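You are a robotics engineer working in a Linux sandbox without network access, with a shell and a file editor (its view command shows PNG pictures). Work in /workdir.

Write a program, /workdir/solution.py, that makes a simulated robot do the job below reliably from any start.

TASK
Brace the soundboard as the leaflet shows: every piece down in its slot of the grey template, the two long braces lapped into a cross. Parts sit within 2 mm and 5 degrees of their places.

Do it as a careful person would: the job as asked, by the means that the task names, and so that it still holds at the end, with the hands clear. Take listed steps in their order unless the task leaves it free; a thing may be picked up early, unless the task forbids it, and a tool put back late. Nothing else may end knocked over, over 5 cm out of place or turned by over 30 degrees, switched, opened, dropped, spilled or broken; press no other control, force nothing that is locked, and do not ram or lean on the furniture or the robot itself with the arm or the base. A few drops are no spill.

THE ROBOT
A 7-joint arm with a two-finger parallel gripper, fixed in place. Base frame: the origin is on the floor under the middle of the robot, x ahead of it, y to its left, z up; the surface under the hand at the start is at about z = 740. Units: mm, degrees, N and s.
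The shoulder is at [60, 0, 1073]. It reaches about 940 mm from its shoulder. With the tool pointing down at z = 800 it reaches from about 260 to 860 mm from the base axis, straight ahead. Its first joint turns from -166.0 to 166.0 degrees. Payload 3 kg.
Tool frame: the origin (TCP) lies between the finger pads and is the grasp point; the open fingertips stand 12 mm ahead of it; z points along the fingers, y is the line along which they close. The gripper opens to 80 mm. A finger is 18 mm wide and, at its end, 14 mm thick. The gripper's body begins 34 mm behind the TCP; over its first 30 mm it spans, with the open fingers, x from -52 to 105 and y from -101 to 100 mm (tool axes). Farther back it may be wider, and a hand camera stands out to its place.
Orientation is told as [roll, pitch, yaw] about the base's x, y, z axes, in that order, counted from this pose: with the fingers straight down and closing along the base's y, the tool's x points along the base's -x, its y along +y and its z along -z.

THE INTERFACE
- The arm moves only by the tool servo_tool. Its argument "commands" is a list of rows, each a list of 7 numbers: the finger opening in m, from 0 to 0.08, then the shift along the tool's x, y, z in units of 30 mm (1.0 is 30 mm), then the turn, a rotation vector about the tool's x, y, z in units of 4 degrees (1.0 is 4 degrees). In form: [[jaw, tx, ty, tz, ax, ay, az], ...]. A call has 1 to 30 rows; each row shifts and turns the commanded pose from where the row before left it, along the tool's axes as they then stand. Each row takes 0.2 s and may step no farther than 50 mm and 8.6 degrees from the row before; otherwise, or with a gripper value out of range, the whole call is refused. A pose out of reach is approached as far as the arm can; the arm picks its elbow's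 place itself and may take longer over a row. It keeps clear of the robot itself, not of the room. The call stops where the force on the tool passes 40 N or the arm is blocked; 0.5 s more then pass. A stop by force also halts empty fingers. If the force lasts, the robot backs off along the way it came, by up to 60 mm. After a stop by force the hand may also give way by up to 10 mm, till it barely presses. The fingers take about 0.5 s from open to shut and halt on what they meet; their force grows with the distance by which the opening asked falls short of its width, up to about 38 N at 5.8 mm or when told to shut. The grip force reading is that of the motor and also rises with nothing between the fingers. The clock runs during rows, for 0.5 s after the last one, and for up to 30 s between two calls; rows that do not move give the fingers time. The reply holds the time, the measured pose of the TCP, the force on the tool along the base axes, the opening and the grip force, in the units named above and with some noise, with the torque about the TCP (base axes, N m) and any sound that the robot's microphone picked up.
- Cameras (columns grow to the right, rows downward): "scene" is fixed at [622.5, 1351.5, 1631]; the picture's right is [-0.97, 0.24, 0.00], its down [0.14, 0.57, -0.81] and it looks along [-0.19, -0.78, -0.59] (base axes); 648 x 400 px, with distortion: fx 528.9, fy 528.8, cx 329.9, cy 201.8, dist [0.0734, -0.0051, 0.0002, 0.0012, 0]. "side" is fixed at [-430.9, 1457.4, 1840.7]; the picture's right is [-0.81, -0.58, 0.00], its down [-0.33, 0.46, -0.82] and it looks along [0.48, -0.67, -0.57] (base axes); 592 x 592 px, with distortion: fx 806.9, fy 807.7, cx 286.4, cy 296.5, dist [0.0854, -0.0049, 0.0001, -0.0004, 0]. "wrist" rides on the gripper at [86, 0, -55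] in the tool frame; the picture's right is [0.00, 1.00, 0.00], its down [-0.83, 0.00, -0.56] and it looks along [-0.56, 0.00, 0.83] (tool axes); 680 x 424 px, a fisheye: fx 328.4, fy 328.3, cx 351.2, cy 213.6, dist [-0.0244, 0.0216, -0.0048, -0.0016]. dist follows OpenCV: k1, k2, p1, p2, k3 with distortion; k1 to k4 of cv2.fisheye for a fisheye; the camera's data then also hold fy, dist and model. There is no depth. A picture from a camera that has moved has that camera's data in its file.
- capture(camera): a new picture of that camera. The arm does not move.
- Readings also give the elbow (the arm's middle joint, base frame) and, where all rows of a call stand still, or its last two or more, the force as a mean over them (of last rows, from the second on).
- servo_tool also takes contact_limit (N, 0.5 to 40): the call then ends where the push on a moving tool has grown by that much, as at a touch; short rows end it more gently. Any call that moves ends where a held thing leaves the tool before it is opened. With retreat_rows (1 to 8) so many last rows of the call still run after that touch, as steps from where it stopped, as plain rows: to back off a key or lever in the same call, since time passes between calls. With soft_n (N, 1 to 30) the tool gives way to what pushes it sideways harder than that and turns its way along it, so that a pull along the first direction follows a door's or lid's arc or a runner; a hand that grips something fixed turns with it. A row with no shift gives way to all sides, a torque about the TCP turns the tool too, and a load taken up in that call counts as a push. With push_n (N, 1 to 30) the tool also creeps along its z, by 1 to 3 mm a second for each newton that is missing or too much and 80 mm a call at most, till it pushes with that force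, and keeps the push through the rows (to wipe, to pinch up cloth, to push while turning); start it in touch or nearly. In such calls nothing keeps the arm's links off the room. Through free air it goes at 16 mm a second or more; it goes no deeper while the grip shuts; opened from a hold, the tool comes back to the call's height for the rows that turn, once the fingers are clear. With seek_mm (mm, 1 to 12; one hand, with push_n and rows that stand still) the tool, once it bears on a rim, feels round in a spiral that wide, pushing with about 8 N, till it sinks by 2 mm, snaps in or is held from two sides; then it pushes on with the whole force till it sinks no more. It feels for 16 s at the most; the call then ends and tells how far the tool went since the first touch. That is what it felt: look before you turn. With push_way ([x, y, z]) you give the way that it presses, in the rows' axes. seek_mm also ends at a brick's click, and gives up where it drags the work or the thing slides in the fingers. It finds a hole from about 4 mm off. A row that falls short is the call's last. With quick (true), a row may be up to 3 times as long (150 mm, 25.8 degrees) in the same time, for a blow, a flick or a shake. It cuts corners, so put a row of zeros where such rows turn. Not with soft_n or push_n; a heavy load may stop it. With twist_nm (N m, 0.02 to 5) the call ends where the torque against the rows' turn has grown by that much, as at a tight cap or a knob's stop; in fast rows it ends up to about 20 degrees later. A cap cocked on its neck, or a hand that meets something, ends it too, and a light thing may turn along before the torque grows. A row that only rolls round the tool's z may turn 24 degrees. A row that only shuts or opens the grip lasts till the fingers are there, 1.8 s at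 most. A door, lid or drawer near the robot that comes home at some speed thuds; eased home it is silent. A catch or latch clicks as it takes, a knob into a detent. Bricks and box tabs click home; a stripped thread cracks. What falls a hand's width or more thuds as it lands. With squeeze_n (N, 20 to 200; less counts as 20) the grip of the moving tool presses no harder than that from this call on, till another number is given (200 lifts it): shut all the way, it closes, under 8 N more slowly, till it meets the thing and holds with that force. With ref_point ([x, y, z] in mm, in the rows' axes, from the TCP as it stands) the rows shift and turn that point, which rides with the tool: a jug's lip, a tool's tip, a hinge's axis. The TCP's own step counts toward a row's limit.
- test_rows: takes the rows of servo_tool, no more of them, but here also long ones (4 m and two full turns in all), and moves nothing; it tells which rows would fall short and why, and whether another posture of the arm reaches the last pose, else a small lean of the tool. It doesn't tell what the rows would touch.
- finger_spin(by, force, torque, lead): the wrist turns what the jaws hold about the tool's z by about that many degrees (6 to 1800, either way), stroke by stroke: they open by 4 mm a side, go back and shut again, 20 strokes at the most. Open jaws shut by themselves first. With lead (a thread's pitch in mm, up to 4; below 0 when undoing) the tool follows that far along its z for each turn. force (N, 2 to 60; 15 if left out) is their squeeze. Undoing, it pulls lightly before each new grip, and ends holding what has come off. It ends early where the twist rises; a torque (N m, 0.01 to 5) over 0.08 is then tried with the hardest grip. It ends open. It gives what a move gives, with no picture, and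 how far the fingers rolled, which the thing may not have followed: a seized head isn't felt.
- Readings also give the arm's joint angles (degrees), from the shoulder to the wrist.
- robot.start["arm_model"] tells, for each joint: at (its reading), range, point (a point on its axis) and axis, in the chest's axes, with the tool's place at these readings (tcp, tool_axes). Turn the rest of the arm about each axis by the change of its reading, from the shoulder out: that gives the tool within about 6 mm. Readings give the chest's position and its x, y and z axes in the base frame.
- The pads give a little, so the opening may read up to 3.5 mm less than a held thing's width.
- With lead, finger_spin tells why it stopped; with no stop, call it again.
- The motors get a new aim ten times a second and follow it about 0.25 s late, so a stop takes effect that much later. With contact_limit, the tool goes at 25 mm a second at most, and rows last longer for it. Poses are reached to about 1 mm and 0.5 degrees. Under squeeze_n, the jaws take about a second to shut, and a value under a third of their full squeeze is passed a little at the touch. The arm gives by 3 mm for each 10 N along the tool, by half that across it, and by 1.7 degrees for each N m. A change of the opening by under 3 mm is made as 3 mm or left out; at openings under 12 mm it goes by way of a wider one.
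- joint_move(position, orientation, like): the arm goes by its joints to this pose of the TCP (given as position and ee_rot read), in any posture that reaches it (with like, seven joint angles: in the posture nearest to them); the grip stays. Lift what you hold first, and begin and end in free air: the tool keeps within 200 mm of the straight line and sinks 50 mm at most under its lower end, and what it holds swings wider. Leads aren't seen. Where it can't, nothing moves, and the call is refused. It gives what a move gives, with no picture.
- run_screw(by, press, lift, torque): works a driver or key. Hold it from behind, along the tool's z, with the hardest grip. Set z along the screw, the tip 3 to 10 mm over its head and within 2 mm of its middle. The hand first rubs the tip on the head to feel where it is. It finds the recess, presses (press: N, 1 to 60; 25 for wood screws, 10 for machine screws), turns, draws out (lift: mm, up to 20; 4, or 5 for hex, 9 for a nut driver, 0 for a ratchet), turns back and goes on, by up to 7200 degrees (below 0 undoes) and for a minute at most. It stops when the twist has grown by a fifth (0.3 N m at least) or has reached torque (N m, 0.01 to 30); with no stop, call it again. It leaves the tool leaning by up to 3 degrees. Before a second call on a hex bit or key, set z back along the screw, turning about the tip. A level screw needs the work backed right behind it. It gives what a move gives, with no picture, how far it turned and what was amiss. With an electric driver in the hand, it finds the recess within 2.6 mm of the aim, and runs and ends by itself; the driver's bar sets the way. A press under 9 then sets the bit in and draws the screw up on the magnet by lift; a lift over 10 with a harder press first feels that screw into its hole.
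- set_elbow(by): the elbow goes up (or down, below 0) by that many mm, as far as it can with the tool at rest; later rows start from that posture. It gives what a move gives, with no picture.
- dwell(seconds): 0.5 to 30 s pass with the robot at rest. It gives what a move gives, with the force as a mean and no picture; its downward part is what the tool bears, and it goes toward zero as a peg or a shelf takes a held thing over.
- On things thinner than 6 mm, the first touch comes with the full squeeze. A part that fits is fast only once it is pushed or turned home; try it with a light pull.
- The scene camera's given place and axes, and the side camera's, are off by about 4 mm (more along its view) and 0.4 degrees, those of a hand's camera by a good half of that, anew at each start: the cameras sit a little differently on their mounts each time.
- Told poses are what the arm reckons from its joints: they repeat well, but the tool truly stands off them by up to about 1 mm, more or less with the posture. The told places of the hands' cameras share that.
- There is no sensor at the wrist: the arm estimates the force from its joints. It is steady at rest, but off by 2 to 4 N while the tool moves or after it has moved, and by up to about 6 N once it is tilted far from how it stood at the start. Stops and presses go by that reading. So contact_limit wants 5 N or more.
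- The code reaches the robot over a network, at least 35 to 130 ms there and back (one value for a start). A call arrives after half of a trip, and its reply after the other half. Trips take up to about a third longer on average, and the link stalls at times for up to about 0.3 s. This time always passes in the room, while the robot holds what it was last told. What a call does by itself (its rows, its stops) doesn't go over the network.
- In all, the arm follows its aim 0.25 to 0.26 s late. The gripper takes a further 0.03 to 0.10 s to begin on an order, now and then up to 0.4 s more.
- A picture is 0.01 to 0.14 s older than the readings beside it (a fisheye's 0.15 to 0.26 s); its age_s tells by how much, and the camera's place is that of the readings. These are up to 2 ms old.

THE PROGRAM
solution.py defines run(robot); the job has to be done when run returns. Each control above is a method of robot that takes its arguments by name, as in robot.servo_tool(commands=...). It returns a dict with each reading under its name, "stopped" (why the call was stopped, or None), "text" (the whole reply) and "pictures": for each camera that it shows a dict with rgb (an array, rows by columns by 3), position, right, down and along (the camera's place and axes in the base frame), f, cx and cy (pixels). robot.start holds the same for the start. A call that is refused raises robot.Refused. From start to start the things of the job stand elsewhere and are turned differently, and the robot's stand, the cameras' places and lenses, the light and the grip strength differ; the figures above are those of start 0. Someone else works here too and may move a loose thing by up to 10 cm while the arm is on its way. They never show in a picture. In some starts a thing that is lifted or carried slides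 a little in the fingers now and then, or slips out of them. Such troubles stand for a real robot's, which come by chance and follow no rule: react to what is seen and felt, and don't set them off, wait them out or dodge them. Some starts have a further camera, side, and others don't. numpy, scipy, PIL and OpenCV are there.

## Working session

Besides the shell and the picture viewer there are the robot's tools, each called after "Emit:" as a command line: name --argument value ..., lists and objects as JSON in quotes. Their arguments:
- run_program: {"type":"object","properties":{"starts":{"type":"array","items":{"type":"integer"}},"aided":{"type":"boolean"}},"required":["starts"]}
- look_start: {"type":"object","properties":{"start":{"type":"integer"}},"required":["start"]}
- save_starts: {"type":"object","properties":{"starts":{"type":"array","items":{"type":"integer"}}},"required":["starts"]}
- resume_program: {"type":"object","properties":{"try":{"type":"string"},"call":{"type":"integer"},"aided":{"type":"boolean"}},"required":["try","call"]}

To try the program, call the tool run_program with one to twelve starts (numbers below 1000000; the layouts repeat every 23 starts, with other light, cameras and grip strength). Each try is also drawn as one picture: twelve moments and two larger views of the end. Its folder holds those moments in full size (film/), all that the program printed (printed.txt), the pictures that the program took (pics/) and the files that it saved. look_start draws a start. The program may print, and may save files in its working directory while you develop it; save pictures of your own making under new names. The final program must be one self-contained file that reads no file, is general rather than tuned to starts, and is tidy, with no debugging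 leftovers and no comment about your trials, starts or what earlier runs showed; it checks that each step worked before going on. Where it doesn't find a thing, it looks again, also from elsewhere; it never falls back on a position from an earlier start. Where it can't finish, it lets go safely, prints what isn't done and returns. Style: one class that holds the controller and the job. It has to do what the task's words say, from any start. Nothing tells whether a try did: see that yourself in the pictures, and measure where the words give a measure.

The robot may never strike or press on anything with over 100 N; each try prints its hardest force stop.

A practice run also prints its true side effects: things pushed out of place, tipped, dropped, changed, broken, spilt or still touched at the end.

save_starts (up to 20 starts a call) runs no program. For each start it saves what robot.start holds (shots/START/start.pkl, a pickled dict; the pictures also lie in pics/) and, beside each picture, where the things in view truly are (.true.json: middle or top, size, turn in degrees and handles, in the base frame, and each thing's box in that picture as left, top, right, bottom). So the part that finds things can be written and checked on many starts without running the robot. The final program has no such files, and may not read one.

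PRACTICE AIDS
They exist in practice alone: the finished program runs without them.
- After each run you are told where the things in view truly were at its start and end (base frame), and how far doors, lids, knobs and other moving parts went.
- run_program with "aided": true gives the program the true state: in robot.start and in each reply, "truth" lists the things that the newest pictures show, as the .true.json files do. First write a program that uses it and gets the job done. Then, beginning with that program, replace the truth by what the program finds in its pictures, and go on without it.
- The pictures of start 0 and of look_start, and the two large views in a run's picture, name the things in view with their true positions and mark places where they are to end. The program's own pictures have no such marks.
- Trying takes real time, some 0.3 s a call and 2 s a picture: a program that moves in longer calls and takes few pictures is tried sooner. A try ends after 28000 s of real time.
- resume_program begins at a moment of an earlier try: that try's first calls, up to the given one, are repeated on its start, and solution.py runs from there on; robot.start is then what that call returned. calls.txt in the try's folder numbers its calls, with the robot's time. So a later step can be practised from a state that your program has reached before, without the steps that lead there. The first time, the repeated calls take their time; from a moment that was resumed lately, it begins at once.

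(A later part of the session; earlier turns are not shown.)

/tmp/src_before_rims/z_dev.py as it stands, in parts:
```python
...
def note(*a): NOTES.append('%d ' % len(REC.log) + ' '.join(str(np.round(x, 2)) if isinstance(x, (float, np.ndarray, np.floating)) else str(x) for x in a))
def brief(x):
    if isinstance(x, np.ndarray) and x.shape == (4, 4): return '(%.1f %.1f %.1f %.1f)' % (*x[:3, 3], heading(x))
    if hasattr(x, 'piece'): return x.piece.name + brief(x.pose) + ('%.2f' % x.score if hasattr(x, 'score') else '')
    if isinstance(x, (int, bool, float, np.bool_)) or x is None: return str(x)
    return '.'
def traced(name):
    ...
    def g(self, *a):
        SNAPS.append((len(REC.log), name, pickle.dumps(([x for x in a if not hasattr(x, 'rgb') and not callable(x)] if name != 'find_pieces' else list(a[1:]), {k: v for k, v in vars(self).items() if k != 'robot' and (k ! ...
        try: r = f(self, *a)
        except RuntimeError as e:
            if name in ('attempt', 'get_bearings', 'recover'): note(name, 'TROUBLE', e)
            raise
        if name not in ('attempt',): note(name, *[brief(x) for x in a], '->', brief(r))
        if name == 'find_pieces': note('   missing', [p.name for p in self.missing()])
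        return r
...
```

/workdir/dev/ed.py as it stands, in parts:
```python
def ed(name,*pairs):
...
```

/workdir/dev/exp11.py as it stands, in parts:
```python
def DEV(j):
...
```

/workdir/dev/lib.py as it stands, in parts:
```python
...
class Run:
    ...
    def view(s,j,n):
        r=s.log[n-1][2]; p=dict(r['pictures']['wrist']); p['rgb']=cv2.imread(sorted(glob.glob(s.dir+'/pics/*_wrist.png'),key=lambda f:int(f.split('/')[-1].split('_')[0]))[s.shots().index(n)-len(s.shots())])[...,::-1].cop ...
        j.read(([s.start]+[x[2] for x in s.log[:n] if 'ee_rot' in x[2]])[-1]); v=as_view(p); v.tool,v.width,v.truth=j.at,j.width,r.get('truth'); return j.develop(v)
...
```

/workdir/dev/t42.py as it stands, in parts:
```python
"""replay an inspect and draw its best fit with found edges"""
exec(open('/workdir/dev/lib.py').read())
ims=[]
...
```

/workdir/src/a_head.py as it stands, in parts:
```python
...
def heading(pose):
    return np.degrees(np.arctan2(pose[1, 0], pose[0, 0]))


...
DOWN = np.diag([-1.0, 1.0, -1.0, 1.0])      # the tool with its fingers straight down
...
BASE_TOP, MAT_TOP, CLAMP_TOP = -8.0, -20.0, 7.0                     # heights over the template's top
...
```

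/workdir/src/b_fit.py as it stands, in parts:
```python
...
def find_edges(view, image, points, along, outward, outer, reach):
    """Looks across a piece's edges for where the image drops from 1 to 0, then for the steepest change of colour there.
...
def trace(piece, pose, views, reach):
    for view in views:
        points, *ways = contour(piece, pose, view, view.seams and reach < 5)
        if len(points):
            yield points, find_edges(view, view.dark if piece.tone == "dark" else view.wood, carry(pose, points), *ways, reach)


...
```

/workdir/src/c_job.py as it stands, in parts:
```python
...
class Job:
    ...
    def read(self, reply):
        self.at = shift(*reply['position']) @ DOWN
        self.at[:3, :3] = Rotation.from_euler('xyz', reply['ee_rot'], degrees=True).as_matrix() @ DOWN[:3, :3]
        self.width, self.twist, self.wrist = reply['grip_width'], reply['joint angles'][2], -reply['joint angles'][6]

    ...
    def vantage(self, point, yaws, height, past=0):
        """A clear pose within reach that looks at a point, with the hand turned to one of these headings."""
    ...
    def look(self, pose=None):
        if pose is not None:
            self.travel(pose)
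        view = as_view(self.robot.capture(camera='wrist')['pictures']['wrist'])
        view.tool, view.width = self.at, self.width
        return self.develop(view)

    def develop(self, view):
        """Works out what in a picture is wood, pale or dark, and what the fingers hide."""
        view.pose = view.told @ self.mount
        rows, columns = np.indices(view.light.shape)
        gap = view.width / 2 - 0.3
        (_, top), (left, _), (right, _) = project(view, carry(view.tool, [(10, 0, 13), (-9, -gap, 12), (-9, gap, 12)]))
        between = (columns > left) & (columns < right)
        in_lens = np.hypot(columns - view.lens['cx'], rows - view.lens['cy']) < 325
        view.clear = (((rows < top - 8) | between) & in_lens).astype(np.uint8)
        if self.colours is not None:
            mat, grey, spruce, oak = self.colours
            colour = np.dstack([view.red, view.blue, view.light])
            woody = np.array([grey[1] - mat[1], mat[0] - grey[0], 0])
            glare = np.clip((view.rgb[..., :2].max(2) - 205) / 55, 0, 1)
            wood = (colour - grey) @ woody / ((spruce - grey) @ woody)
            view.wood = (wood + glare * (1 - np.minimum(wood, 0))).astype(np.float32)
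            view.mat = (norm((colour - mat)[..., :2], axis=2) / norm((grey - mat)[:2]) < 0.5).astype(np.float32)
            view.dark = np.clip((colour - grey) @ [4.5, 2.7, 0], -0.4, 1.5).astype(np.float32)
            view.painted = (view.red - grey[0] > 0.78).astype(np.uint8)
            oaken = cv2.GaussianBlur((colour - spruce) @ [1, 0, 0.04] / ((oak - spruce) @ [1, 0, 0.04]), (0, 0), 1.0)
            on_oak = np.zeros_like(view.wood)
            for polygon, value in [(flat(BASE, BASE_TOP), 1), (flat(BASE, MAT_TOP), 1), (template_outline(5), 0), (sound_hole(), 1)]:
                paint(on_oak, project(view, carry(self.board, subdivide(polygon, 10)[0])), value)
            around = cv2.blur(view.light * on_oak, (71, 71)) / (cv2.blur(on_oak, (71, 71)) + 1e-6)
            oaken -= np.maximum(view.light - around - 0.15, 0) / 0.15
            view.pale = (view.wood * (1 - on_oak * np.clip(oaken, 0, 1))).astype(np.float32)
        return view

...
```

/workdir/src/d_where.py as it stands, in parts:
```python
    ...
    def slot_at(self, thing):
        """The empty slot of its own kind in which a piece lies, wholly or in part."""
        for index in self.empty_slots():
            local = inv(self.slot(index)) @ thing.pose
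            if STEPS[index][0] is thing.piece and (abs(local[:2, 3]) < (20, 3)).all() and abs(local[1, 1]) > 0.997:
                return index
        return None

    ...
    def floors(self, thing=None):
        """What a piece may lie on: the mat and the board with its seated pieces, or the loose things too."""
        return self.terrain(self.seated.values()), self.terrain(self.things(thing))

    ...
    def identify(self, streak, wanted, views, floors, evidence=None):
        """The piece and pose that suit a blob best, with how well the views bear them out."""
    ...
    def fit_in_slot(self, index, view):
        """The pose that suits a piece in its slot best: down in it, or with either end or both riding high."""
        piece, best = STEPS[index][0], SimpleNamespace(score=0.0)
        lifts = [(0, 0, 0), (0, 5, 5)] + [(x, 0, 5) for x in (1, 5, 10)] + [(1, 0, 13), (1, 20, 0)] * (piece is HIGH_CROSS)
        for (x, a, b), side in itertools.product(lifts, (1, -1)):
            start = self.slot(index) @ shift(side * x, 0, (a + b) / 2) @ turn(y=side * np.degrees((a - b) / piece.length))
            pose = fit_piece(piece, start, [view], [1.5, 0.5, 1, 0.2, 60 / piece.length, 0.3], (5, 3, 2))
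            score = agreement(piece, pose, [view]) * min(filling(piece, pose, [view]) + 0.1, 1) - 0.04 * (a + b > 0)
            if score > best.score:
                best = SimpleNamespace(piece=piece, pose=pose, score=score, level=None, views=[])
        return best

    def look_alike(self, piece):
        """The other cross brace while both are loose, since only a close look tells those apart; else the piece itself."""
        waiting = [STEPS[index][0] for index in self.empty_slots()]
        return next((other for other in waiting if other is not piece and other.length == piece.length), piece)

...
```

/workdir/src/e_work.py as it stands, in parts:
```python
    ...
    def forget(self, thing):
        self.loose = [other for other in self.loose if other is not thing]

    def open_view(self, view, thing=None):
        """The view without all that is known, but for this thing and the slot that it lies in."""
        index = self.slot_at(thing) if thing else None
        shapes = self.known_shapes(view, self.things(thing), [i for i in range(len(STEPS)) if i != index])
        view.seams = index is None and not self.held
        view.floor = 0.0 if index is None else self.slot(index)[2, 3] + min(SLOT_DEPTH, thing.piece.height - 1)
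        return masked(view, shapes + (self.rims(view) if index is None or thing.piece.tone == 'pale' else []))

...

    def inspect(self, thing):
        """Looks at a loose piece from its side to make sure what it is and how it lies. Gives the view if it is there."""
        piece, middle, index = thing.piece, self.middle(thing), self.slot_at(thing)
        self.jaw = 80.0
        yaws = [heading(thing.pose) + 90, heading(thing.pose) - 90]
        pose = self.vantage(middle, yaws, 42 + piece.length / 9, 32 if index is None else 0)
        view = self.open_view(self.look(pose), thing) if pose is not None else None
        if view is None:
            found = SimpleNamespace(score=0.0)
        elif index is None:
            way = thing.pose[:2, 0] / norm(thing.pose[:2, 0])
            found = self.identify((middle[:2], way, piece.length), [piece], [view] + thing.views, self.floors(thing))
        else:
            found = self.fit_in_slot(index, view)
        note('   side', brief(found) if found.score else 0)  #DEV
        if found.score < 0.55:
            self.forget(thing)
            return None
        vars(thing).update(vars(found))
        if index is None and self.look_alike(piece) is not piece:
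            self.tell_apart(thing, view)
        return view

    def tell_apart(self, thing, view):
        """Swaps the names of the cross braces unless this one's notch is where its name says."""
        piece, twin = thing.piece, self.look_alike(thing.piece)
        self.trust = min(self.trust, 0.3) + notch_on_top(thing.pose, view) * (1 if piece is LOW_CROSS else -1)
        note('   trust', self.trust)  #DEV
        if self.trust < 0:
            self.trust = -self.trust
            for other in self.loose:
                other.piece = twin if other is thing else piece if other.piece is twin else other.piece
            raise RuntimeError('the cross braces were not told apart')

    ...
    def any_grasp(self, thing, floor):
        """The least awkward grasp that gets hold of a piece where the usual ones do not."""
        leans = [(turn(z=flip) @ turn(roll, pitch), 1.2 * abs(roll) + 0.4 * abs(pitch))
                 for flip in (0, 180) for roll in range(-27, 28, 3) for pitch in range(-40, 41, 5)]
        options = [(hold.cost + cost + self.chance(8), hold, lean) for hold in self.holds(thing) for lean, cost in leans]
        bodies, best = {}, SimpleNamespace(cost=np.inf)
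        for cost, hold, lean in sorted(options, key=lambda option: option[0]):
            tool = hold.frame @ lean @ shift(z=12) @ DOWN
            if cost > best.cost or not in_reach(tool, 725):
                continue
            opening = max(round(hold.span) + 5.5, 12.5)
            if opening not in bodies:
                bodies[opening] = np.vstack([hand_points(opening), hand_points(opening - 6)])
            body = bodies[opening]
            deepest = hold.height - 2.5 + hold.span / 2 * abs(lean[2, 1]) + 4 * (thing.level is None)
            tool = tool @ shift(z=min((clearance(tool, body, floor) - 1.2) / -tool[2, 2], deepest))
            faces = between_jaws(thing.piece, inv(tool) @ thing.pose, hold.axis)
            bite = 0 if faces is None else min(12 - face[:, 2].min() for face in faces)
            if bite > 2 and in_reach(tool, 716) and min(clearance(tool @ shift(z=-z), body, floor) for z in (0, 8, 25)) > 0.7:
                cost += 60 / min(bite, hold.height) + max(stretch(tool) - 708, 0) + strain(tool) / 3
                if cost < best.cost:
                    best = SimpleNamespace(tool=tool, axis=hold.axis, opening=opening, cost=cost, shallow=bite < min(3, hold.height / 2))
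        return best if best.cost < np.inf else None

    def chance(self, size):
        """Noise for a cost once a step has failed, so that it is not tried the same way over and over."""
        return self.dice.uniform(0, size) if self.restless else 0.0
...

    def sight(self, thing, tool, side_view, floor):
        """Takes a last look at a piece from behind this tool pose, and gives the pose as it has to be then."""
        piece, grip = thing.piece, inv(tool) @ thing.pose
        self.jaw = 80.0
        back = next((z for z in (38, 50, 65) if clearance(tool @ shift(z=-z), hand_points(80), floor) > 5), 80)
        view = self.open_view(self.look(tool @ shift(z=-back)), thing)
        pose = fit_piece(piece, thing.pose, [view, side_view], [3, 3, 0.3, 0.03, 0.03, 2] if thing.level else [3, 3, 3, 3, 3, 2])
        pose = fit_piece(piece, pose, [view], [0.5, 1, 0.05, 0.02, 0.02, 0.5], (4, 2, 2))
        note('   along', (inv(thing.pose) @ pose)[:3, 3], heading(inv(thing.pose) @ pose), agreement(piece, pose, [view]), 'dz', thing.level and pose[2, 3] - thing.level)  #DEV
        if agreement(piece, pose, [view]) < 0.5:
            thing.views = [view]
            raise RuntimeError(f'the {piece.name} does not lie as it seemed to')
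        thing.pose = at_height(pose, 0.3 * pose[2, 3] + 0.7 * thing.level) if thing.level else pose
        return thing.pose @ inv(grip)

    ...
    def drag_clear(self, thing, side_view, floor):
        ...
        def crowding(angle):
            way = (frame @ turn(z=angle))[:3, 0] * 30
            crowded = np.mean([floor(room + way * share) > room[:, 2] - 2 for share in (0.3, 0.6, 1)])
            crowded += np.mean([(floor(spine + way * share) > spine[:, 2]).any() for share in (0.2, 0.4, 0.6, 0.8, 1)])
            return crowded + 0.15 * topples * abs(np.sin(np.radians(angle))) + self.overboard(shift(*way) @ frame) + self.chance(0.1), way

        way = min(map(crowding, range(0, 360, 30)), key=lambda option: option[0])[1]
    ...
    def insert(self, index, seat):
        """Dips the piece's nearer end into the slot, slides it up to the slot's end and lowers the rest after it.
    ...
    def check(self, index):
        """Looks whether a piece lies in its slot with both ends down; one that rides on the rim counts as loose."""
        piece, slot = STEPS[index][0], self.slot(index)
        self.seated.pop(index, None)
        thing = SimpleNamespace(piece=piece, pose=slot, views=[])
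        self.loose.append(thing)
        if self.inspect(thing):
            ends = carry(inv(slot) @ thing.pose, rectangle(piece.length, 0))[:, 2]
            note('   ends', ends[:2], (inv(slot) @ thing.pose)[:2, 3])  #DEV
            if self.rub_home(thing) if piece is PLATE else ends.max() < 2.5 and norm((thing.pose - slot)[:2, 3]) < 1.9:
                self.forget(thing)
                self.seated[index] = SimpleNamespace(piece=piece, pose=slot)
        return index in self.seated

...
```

View /workdir/view/a.png

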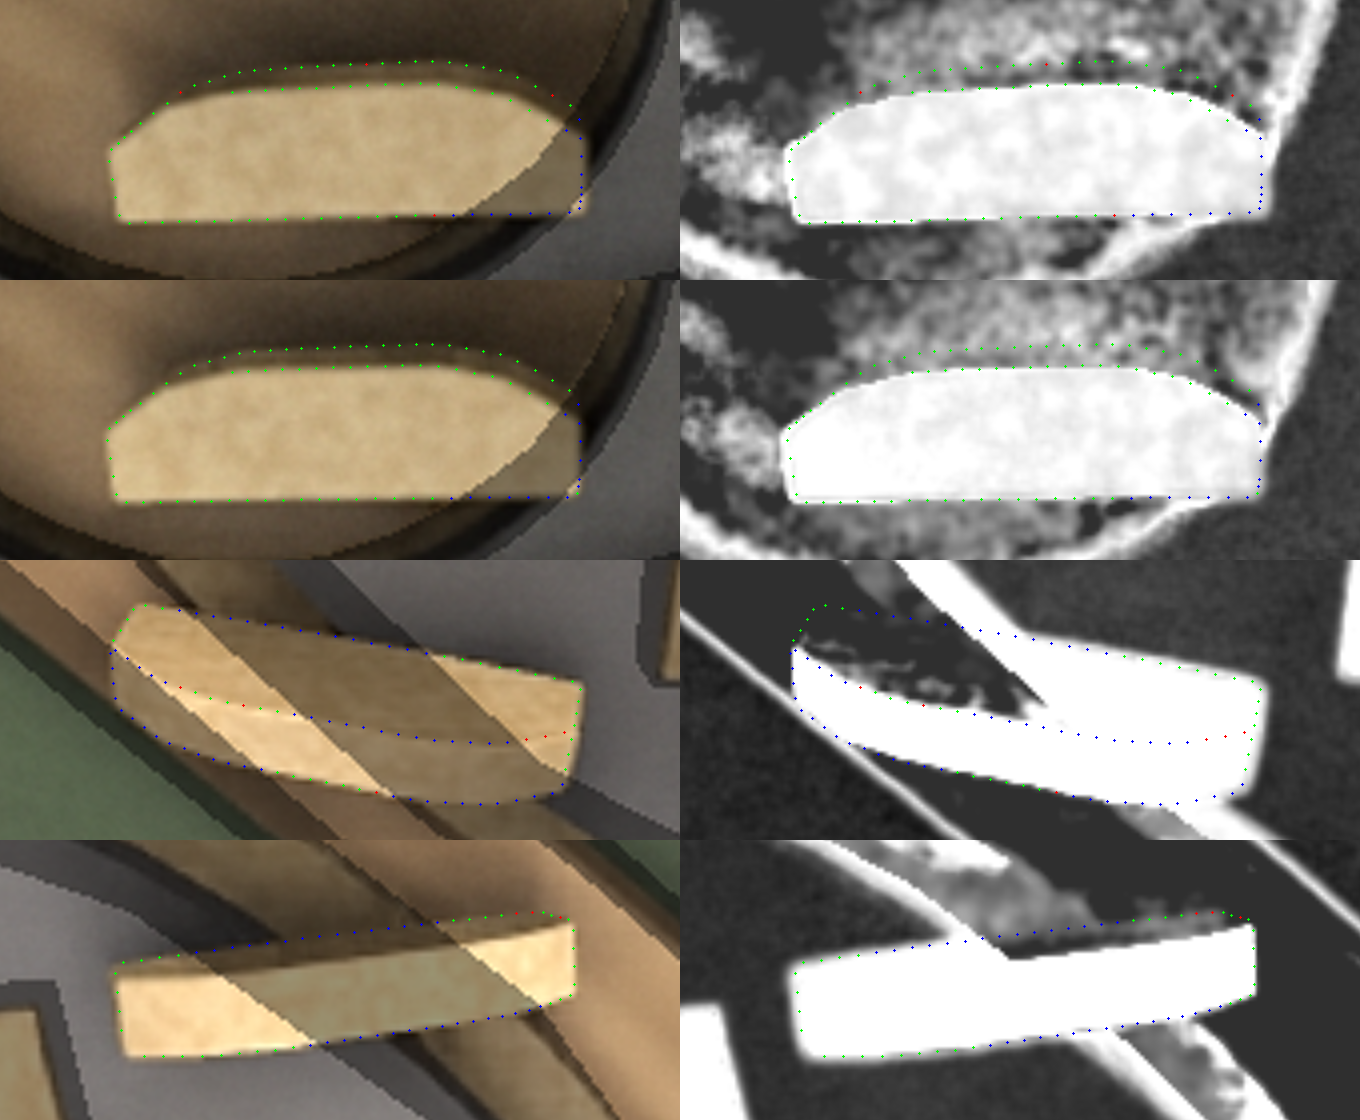

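```bash
cd /workdir; python3 - <<'E'
import sys; sys.path.insert(0,'/workdir/dev')
from ed import ed
ed('b','''find_edges(view, view.dark if piece.tone == "dark" else view.wood, carry''','''find_edges(view, image, carry''','''        if len(points):
''','''        image = view.dark if piece.tone == 'dark' else view.wood if view.seams else view.spruce
        if len(points):
''')
ed('c','''            oaken -= np.maximum(view.light - around - 0.15, 0) / 0.15
            view.pale = (view.wood * (1 - on_oak * np.clip(oaken, 0, 1))).astype(np.float32)
''','''            bright = np.maximum(view.light - around - 0.15, 0) / 0.15
            view.spruce, view.pale = ((view.wood * (1 - on_oak * np.clip(x, 0, 1))).astype(np.float32) for x in (oaken, oaken - bright))
''')
ed('d',', views=[])\n        return best\n\n    def fit_in_slot',')\n        return best\n\n    def fit_in_slot','level=None, views=[])','level=None)')
s=open('/workdir/src/e_work.py').read()
a=s.index('    def inspect('); b=s.index('    def tell_apart(')
new='''    def inspect(self, thing):
        """Looks at a loose piece from its side, and unless it lies plainly on the mat from elsewhere too, to learn how it lies.

        Gives the views if it is there.
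        """
        piece, middle, index = thing.piece, self.middle(thing), self.slot_at(thing)
        streak = middle[:2], thing.pose[:2, 0] / norm(thing.pose[:2, 0]), piece.length
        self.jaw, yaw, views, found = 80.0, heading(thing.pose), [], SimpleNamespace(score=0.0)
        for aside in (90, 120):
            pose = self.vantage(middle, [yaw + aside, yaw - aside], 42 + piece.length / 9, 32 if index is None else 0)
            if pose is None:
                break
            yaw = heading(pose @ DOWN)
            views.append(self.open_view(self.look(pose), thing))
            found = self.identify(streak, [piece], views, self.floors(thing)) if index is None else self.fit_in_slot(index, views[0])
            note('   side', brief(found) if found.score else 0)  #DEV
            if index is not None or found.score < 0.15 or found.score > 0.8 and found.level and found.level < self.board[2, 3] + BASE_TOP:
                break
        if found.score < 0.55:
            self.forget(thing)
            return None
        vars(thing).update(vars(found))
        if index is None and self.look_alike(piece) is not piece:
            self.tell_apart(thing, views[0])
        return views

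'''
s=s[:a]+new+s[b:]
s=s.replace('''            thing.views = [view]\n''','').replace('[view, side_view]','[view] + views').replace('side_view','views').replace('pose=slot, views=[])','pose=slot)')
open('/workdir/src/e_work.py','w').write(s)
ed('e','''            crowded += np.mean([(floor(spine + way * share) > spine[:, 2]).any() for share in (0.2, 0.4, 0.6, 0.8, 1)])
''','''            crowded += np.mean([(floor(spine + way * share) > spine[:, 2]).any() for share in (0.2, 0.4, 0.6, 0.8, 1)])
            crowded += 0.1 * (np.ptp(floor(spine + way)) > 3)
''')
E
sed -i "s/if not hasattr(x, 'rgb') and not callable(x)/if not hasattr(x, 'rgb') and not callable(x) and not isinstance(x, list)/" src/z_dev.py; grep -n "views" src/e_work.py | cut -c1-140 | tail -22; python3 dev/t42.py 030_start108:656 030_start108:666;  time python3 dev/t44.py 028 030 039_start133 039_start127
```

```text
27:            self.find_pieces(views, point, 240)
48:        Gives the views if it is there.
52:        self.jaw, yaw, views, found = 80.0, heading(thing.pose), [], SimpleNamespace(score=0.0)
58:            views.append(self.open_view(self.look(pose), thing))
59:            found = self.identify(streak, [piece], views, self.floors(thing)) if index is None else self.fit_in_slot(index, views[0])
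68:            self.tell_apart(thing, views[0])
69:        return views
184:    def sight(self, thing, tool, views, floor):
190:        pose = fit_piece(piece, thing.pose, [view] + views, [3, 3, 0.3, 0.03, 0.03, 2] if thing.level else [3, 3, 3, 3, 3, 2])
198:    def pick(self, thing, grasp, views, floor):
199:        piece, tool = thing.piece, self.sight(thing, grasp.tool, views, floor)
232:    def roll_over(self, thing, views, floor):
264:        self.sight(thing, shift(z=size) @ stations(thing.pose, way)[-1], views, floor)
278:    def drag_clear(self, thing, views, floor):
298:        tool = self.sight(thing, tool, views, floor)
431:        views = self.inspect(thing)
432:        if views is None:
438:        if thing.pose[2, 2] < 0.7 and self.roll_over(thing, views, floor):
442:        if not usual and (grasp is None or grasp.shallow) and self.drag_clear(thing, views, tight):
446:        self.pick(thing, grasp, views, floor)
483:        views = [self.look(pose) for pose in poses if pose is not None]
486:            scores = [agreement(thing.piece, thing.pose, [self.open_view(view, thing)]) for view in views]
030_start108:656 finger brace[459.69 173.74 763.66] 39.1 0.33 agree 0.37 fill 0.94 [455.9  178.4  763.66] [ 0. -1.  0.] ([456.0, 179.0, 762.0], 38.0, 81, [752.0, 772.0])
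030_start108:666 finger brace[460.79 173.06 758.79] 38.3 0.61 agree 0.74 fill 0.93 [456.91 177.58 759.55] [ 0.3  -0.94  0.13] ([456.0, 179.0, 762.0], 38.0, 81, [752.0, 772.0])
TP 291 [0.53 0.56 0.74 0.79 0.87] cpu max 20
low [('104', 250, 'botto', 0.53), ('108', 446, 'finge', 0.54), ('108', 654, 'finge', 0.56), ('108', 664, 'finge', 0.58), ('109', 175, 'finge', 0.54)]
FP 104 141 finge 0.88 (344, 457, 765); 133 427 finge 0.85 (572, 82, 746);
FN 101 369 finge 0 (528, 40, 754); 104 141 finge 0 (635, -32, 746); 133 354 finge 180 (454, -5, 746);
real	3m2.451s
user	5m48.680s
sys	0m1.477s
```

View /workdir/view/a.png

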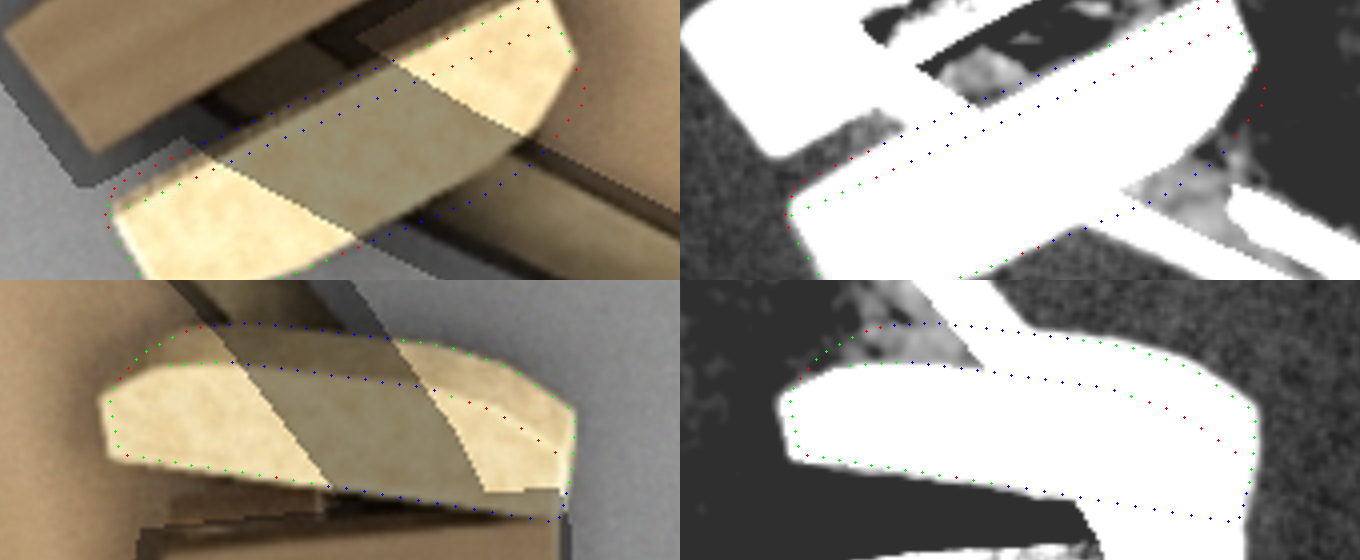

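```bash
cd /workdir; ls; ls dev; wc -l src/*; cat dev/build.sh
```

```text
__pycache__
dev
pics
runs
shots
solution.py
src
start0
view
base.py
build.sh
cal_009_start0.pkl
cal_009_start14.pkl
cal_009_start19.pkl
cal_009_start2.pkl
cal_009_start5.pkl
cal_009_start8.pkl
col.py
col2.py
crop.py
ed.py
exp1.py
exp10.py
exp11.py
exp12.py
exp13.py
exp14.py
exp15.py
exp16.py
exp2.py
exp3.py
exp4.py
exp5.py
exp6.py
exp7.py
exp8.py
exp9.py
geo.pkl
geo.py
layouts.pkl
layouts.py
layouts2.pkl
layouts2.py
leaf.py
lib.py
mech.py
outline.py
prof.py
q.py
show.py
sum.py
sweep.py
t1.py
t10.py
t11.py
t12.py
t13.py
t14.py
t15.py
t16.py
t17.py
t18.py
t19.py
t2.py
t20.py
t21.py
t22.py
t23.py
t24.py
t25.py
t26.py
t27.py
t28.py
t29.py
t3.py
t30.py
t31.py
t32.py
t33.py
t34.py
t35.py
t36.py
t37.py
t38.py
t39.py
t4.py
t40.py
t41.py
t42.py
t43.py
t44.py
t45.py
t46.py
t47.py
t5.py
t6.py
t7.py
t8.py
t9.py
tr.sh
truth.py
v.py
v2.py
  376 src/a_head.py
  250 src/b_fit.py
  278 src/c_job.py
  216 src/d_where.py
  519 src/e_work.py
   51 src/z_dev.py
 1690 total
#!/bin/sh
cd /workdir
if [ "$1" = final ]; then cat src/[a-y]_*.py | grep -v '#DEV$' > solution.py; else cat src/[a-z]_*.py $1 > solution.py; fi
python3 -m py_compile solution.py && wc -l solution.py
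```

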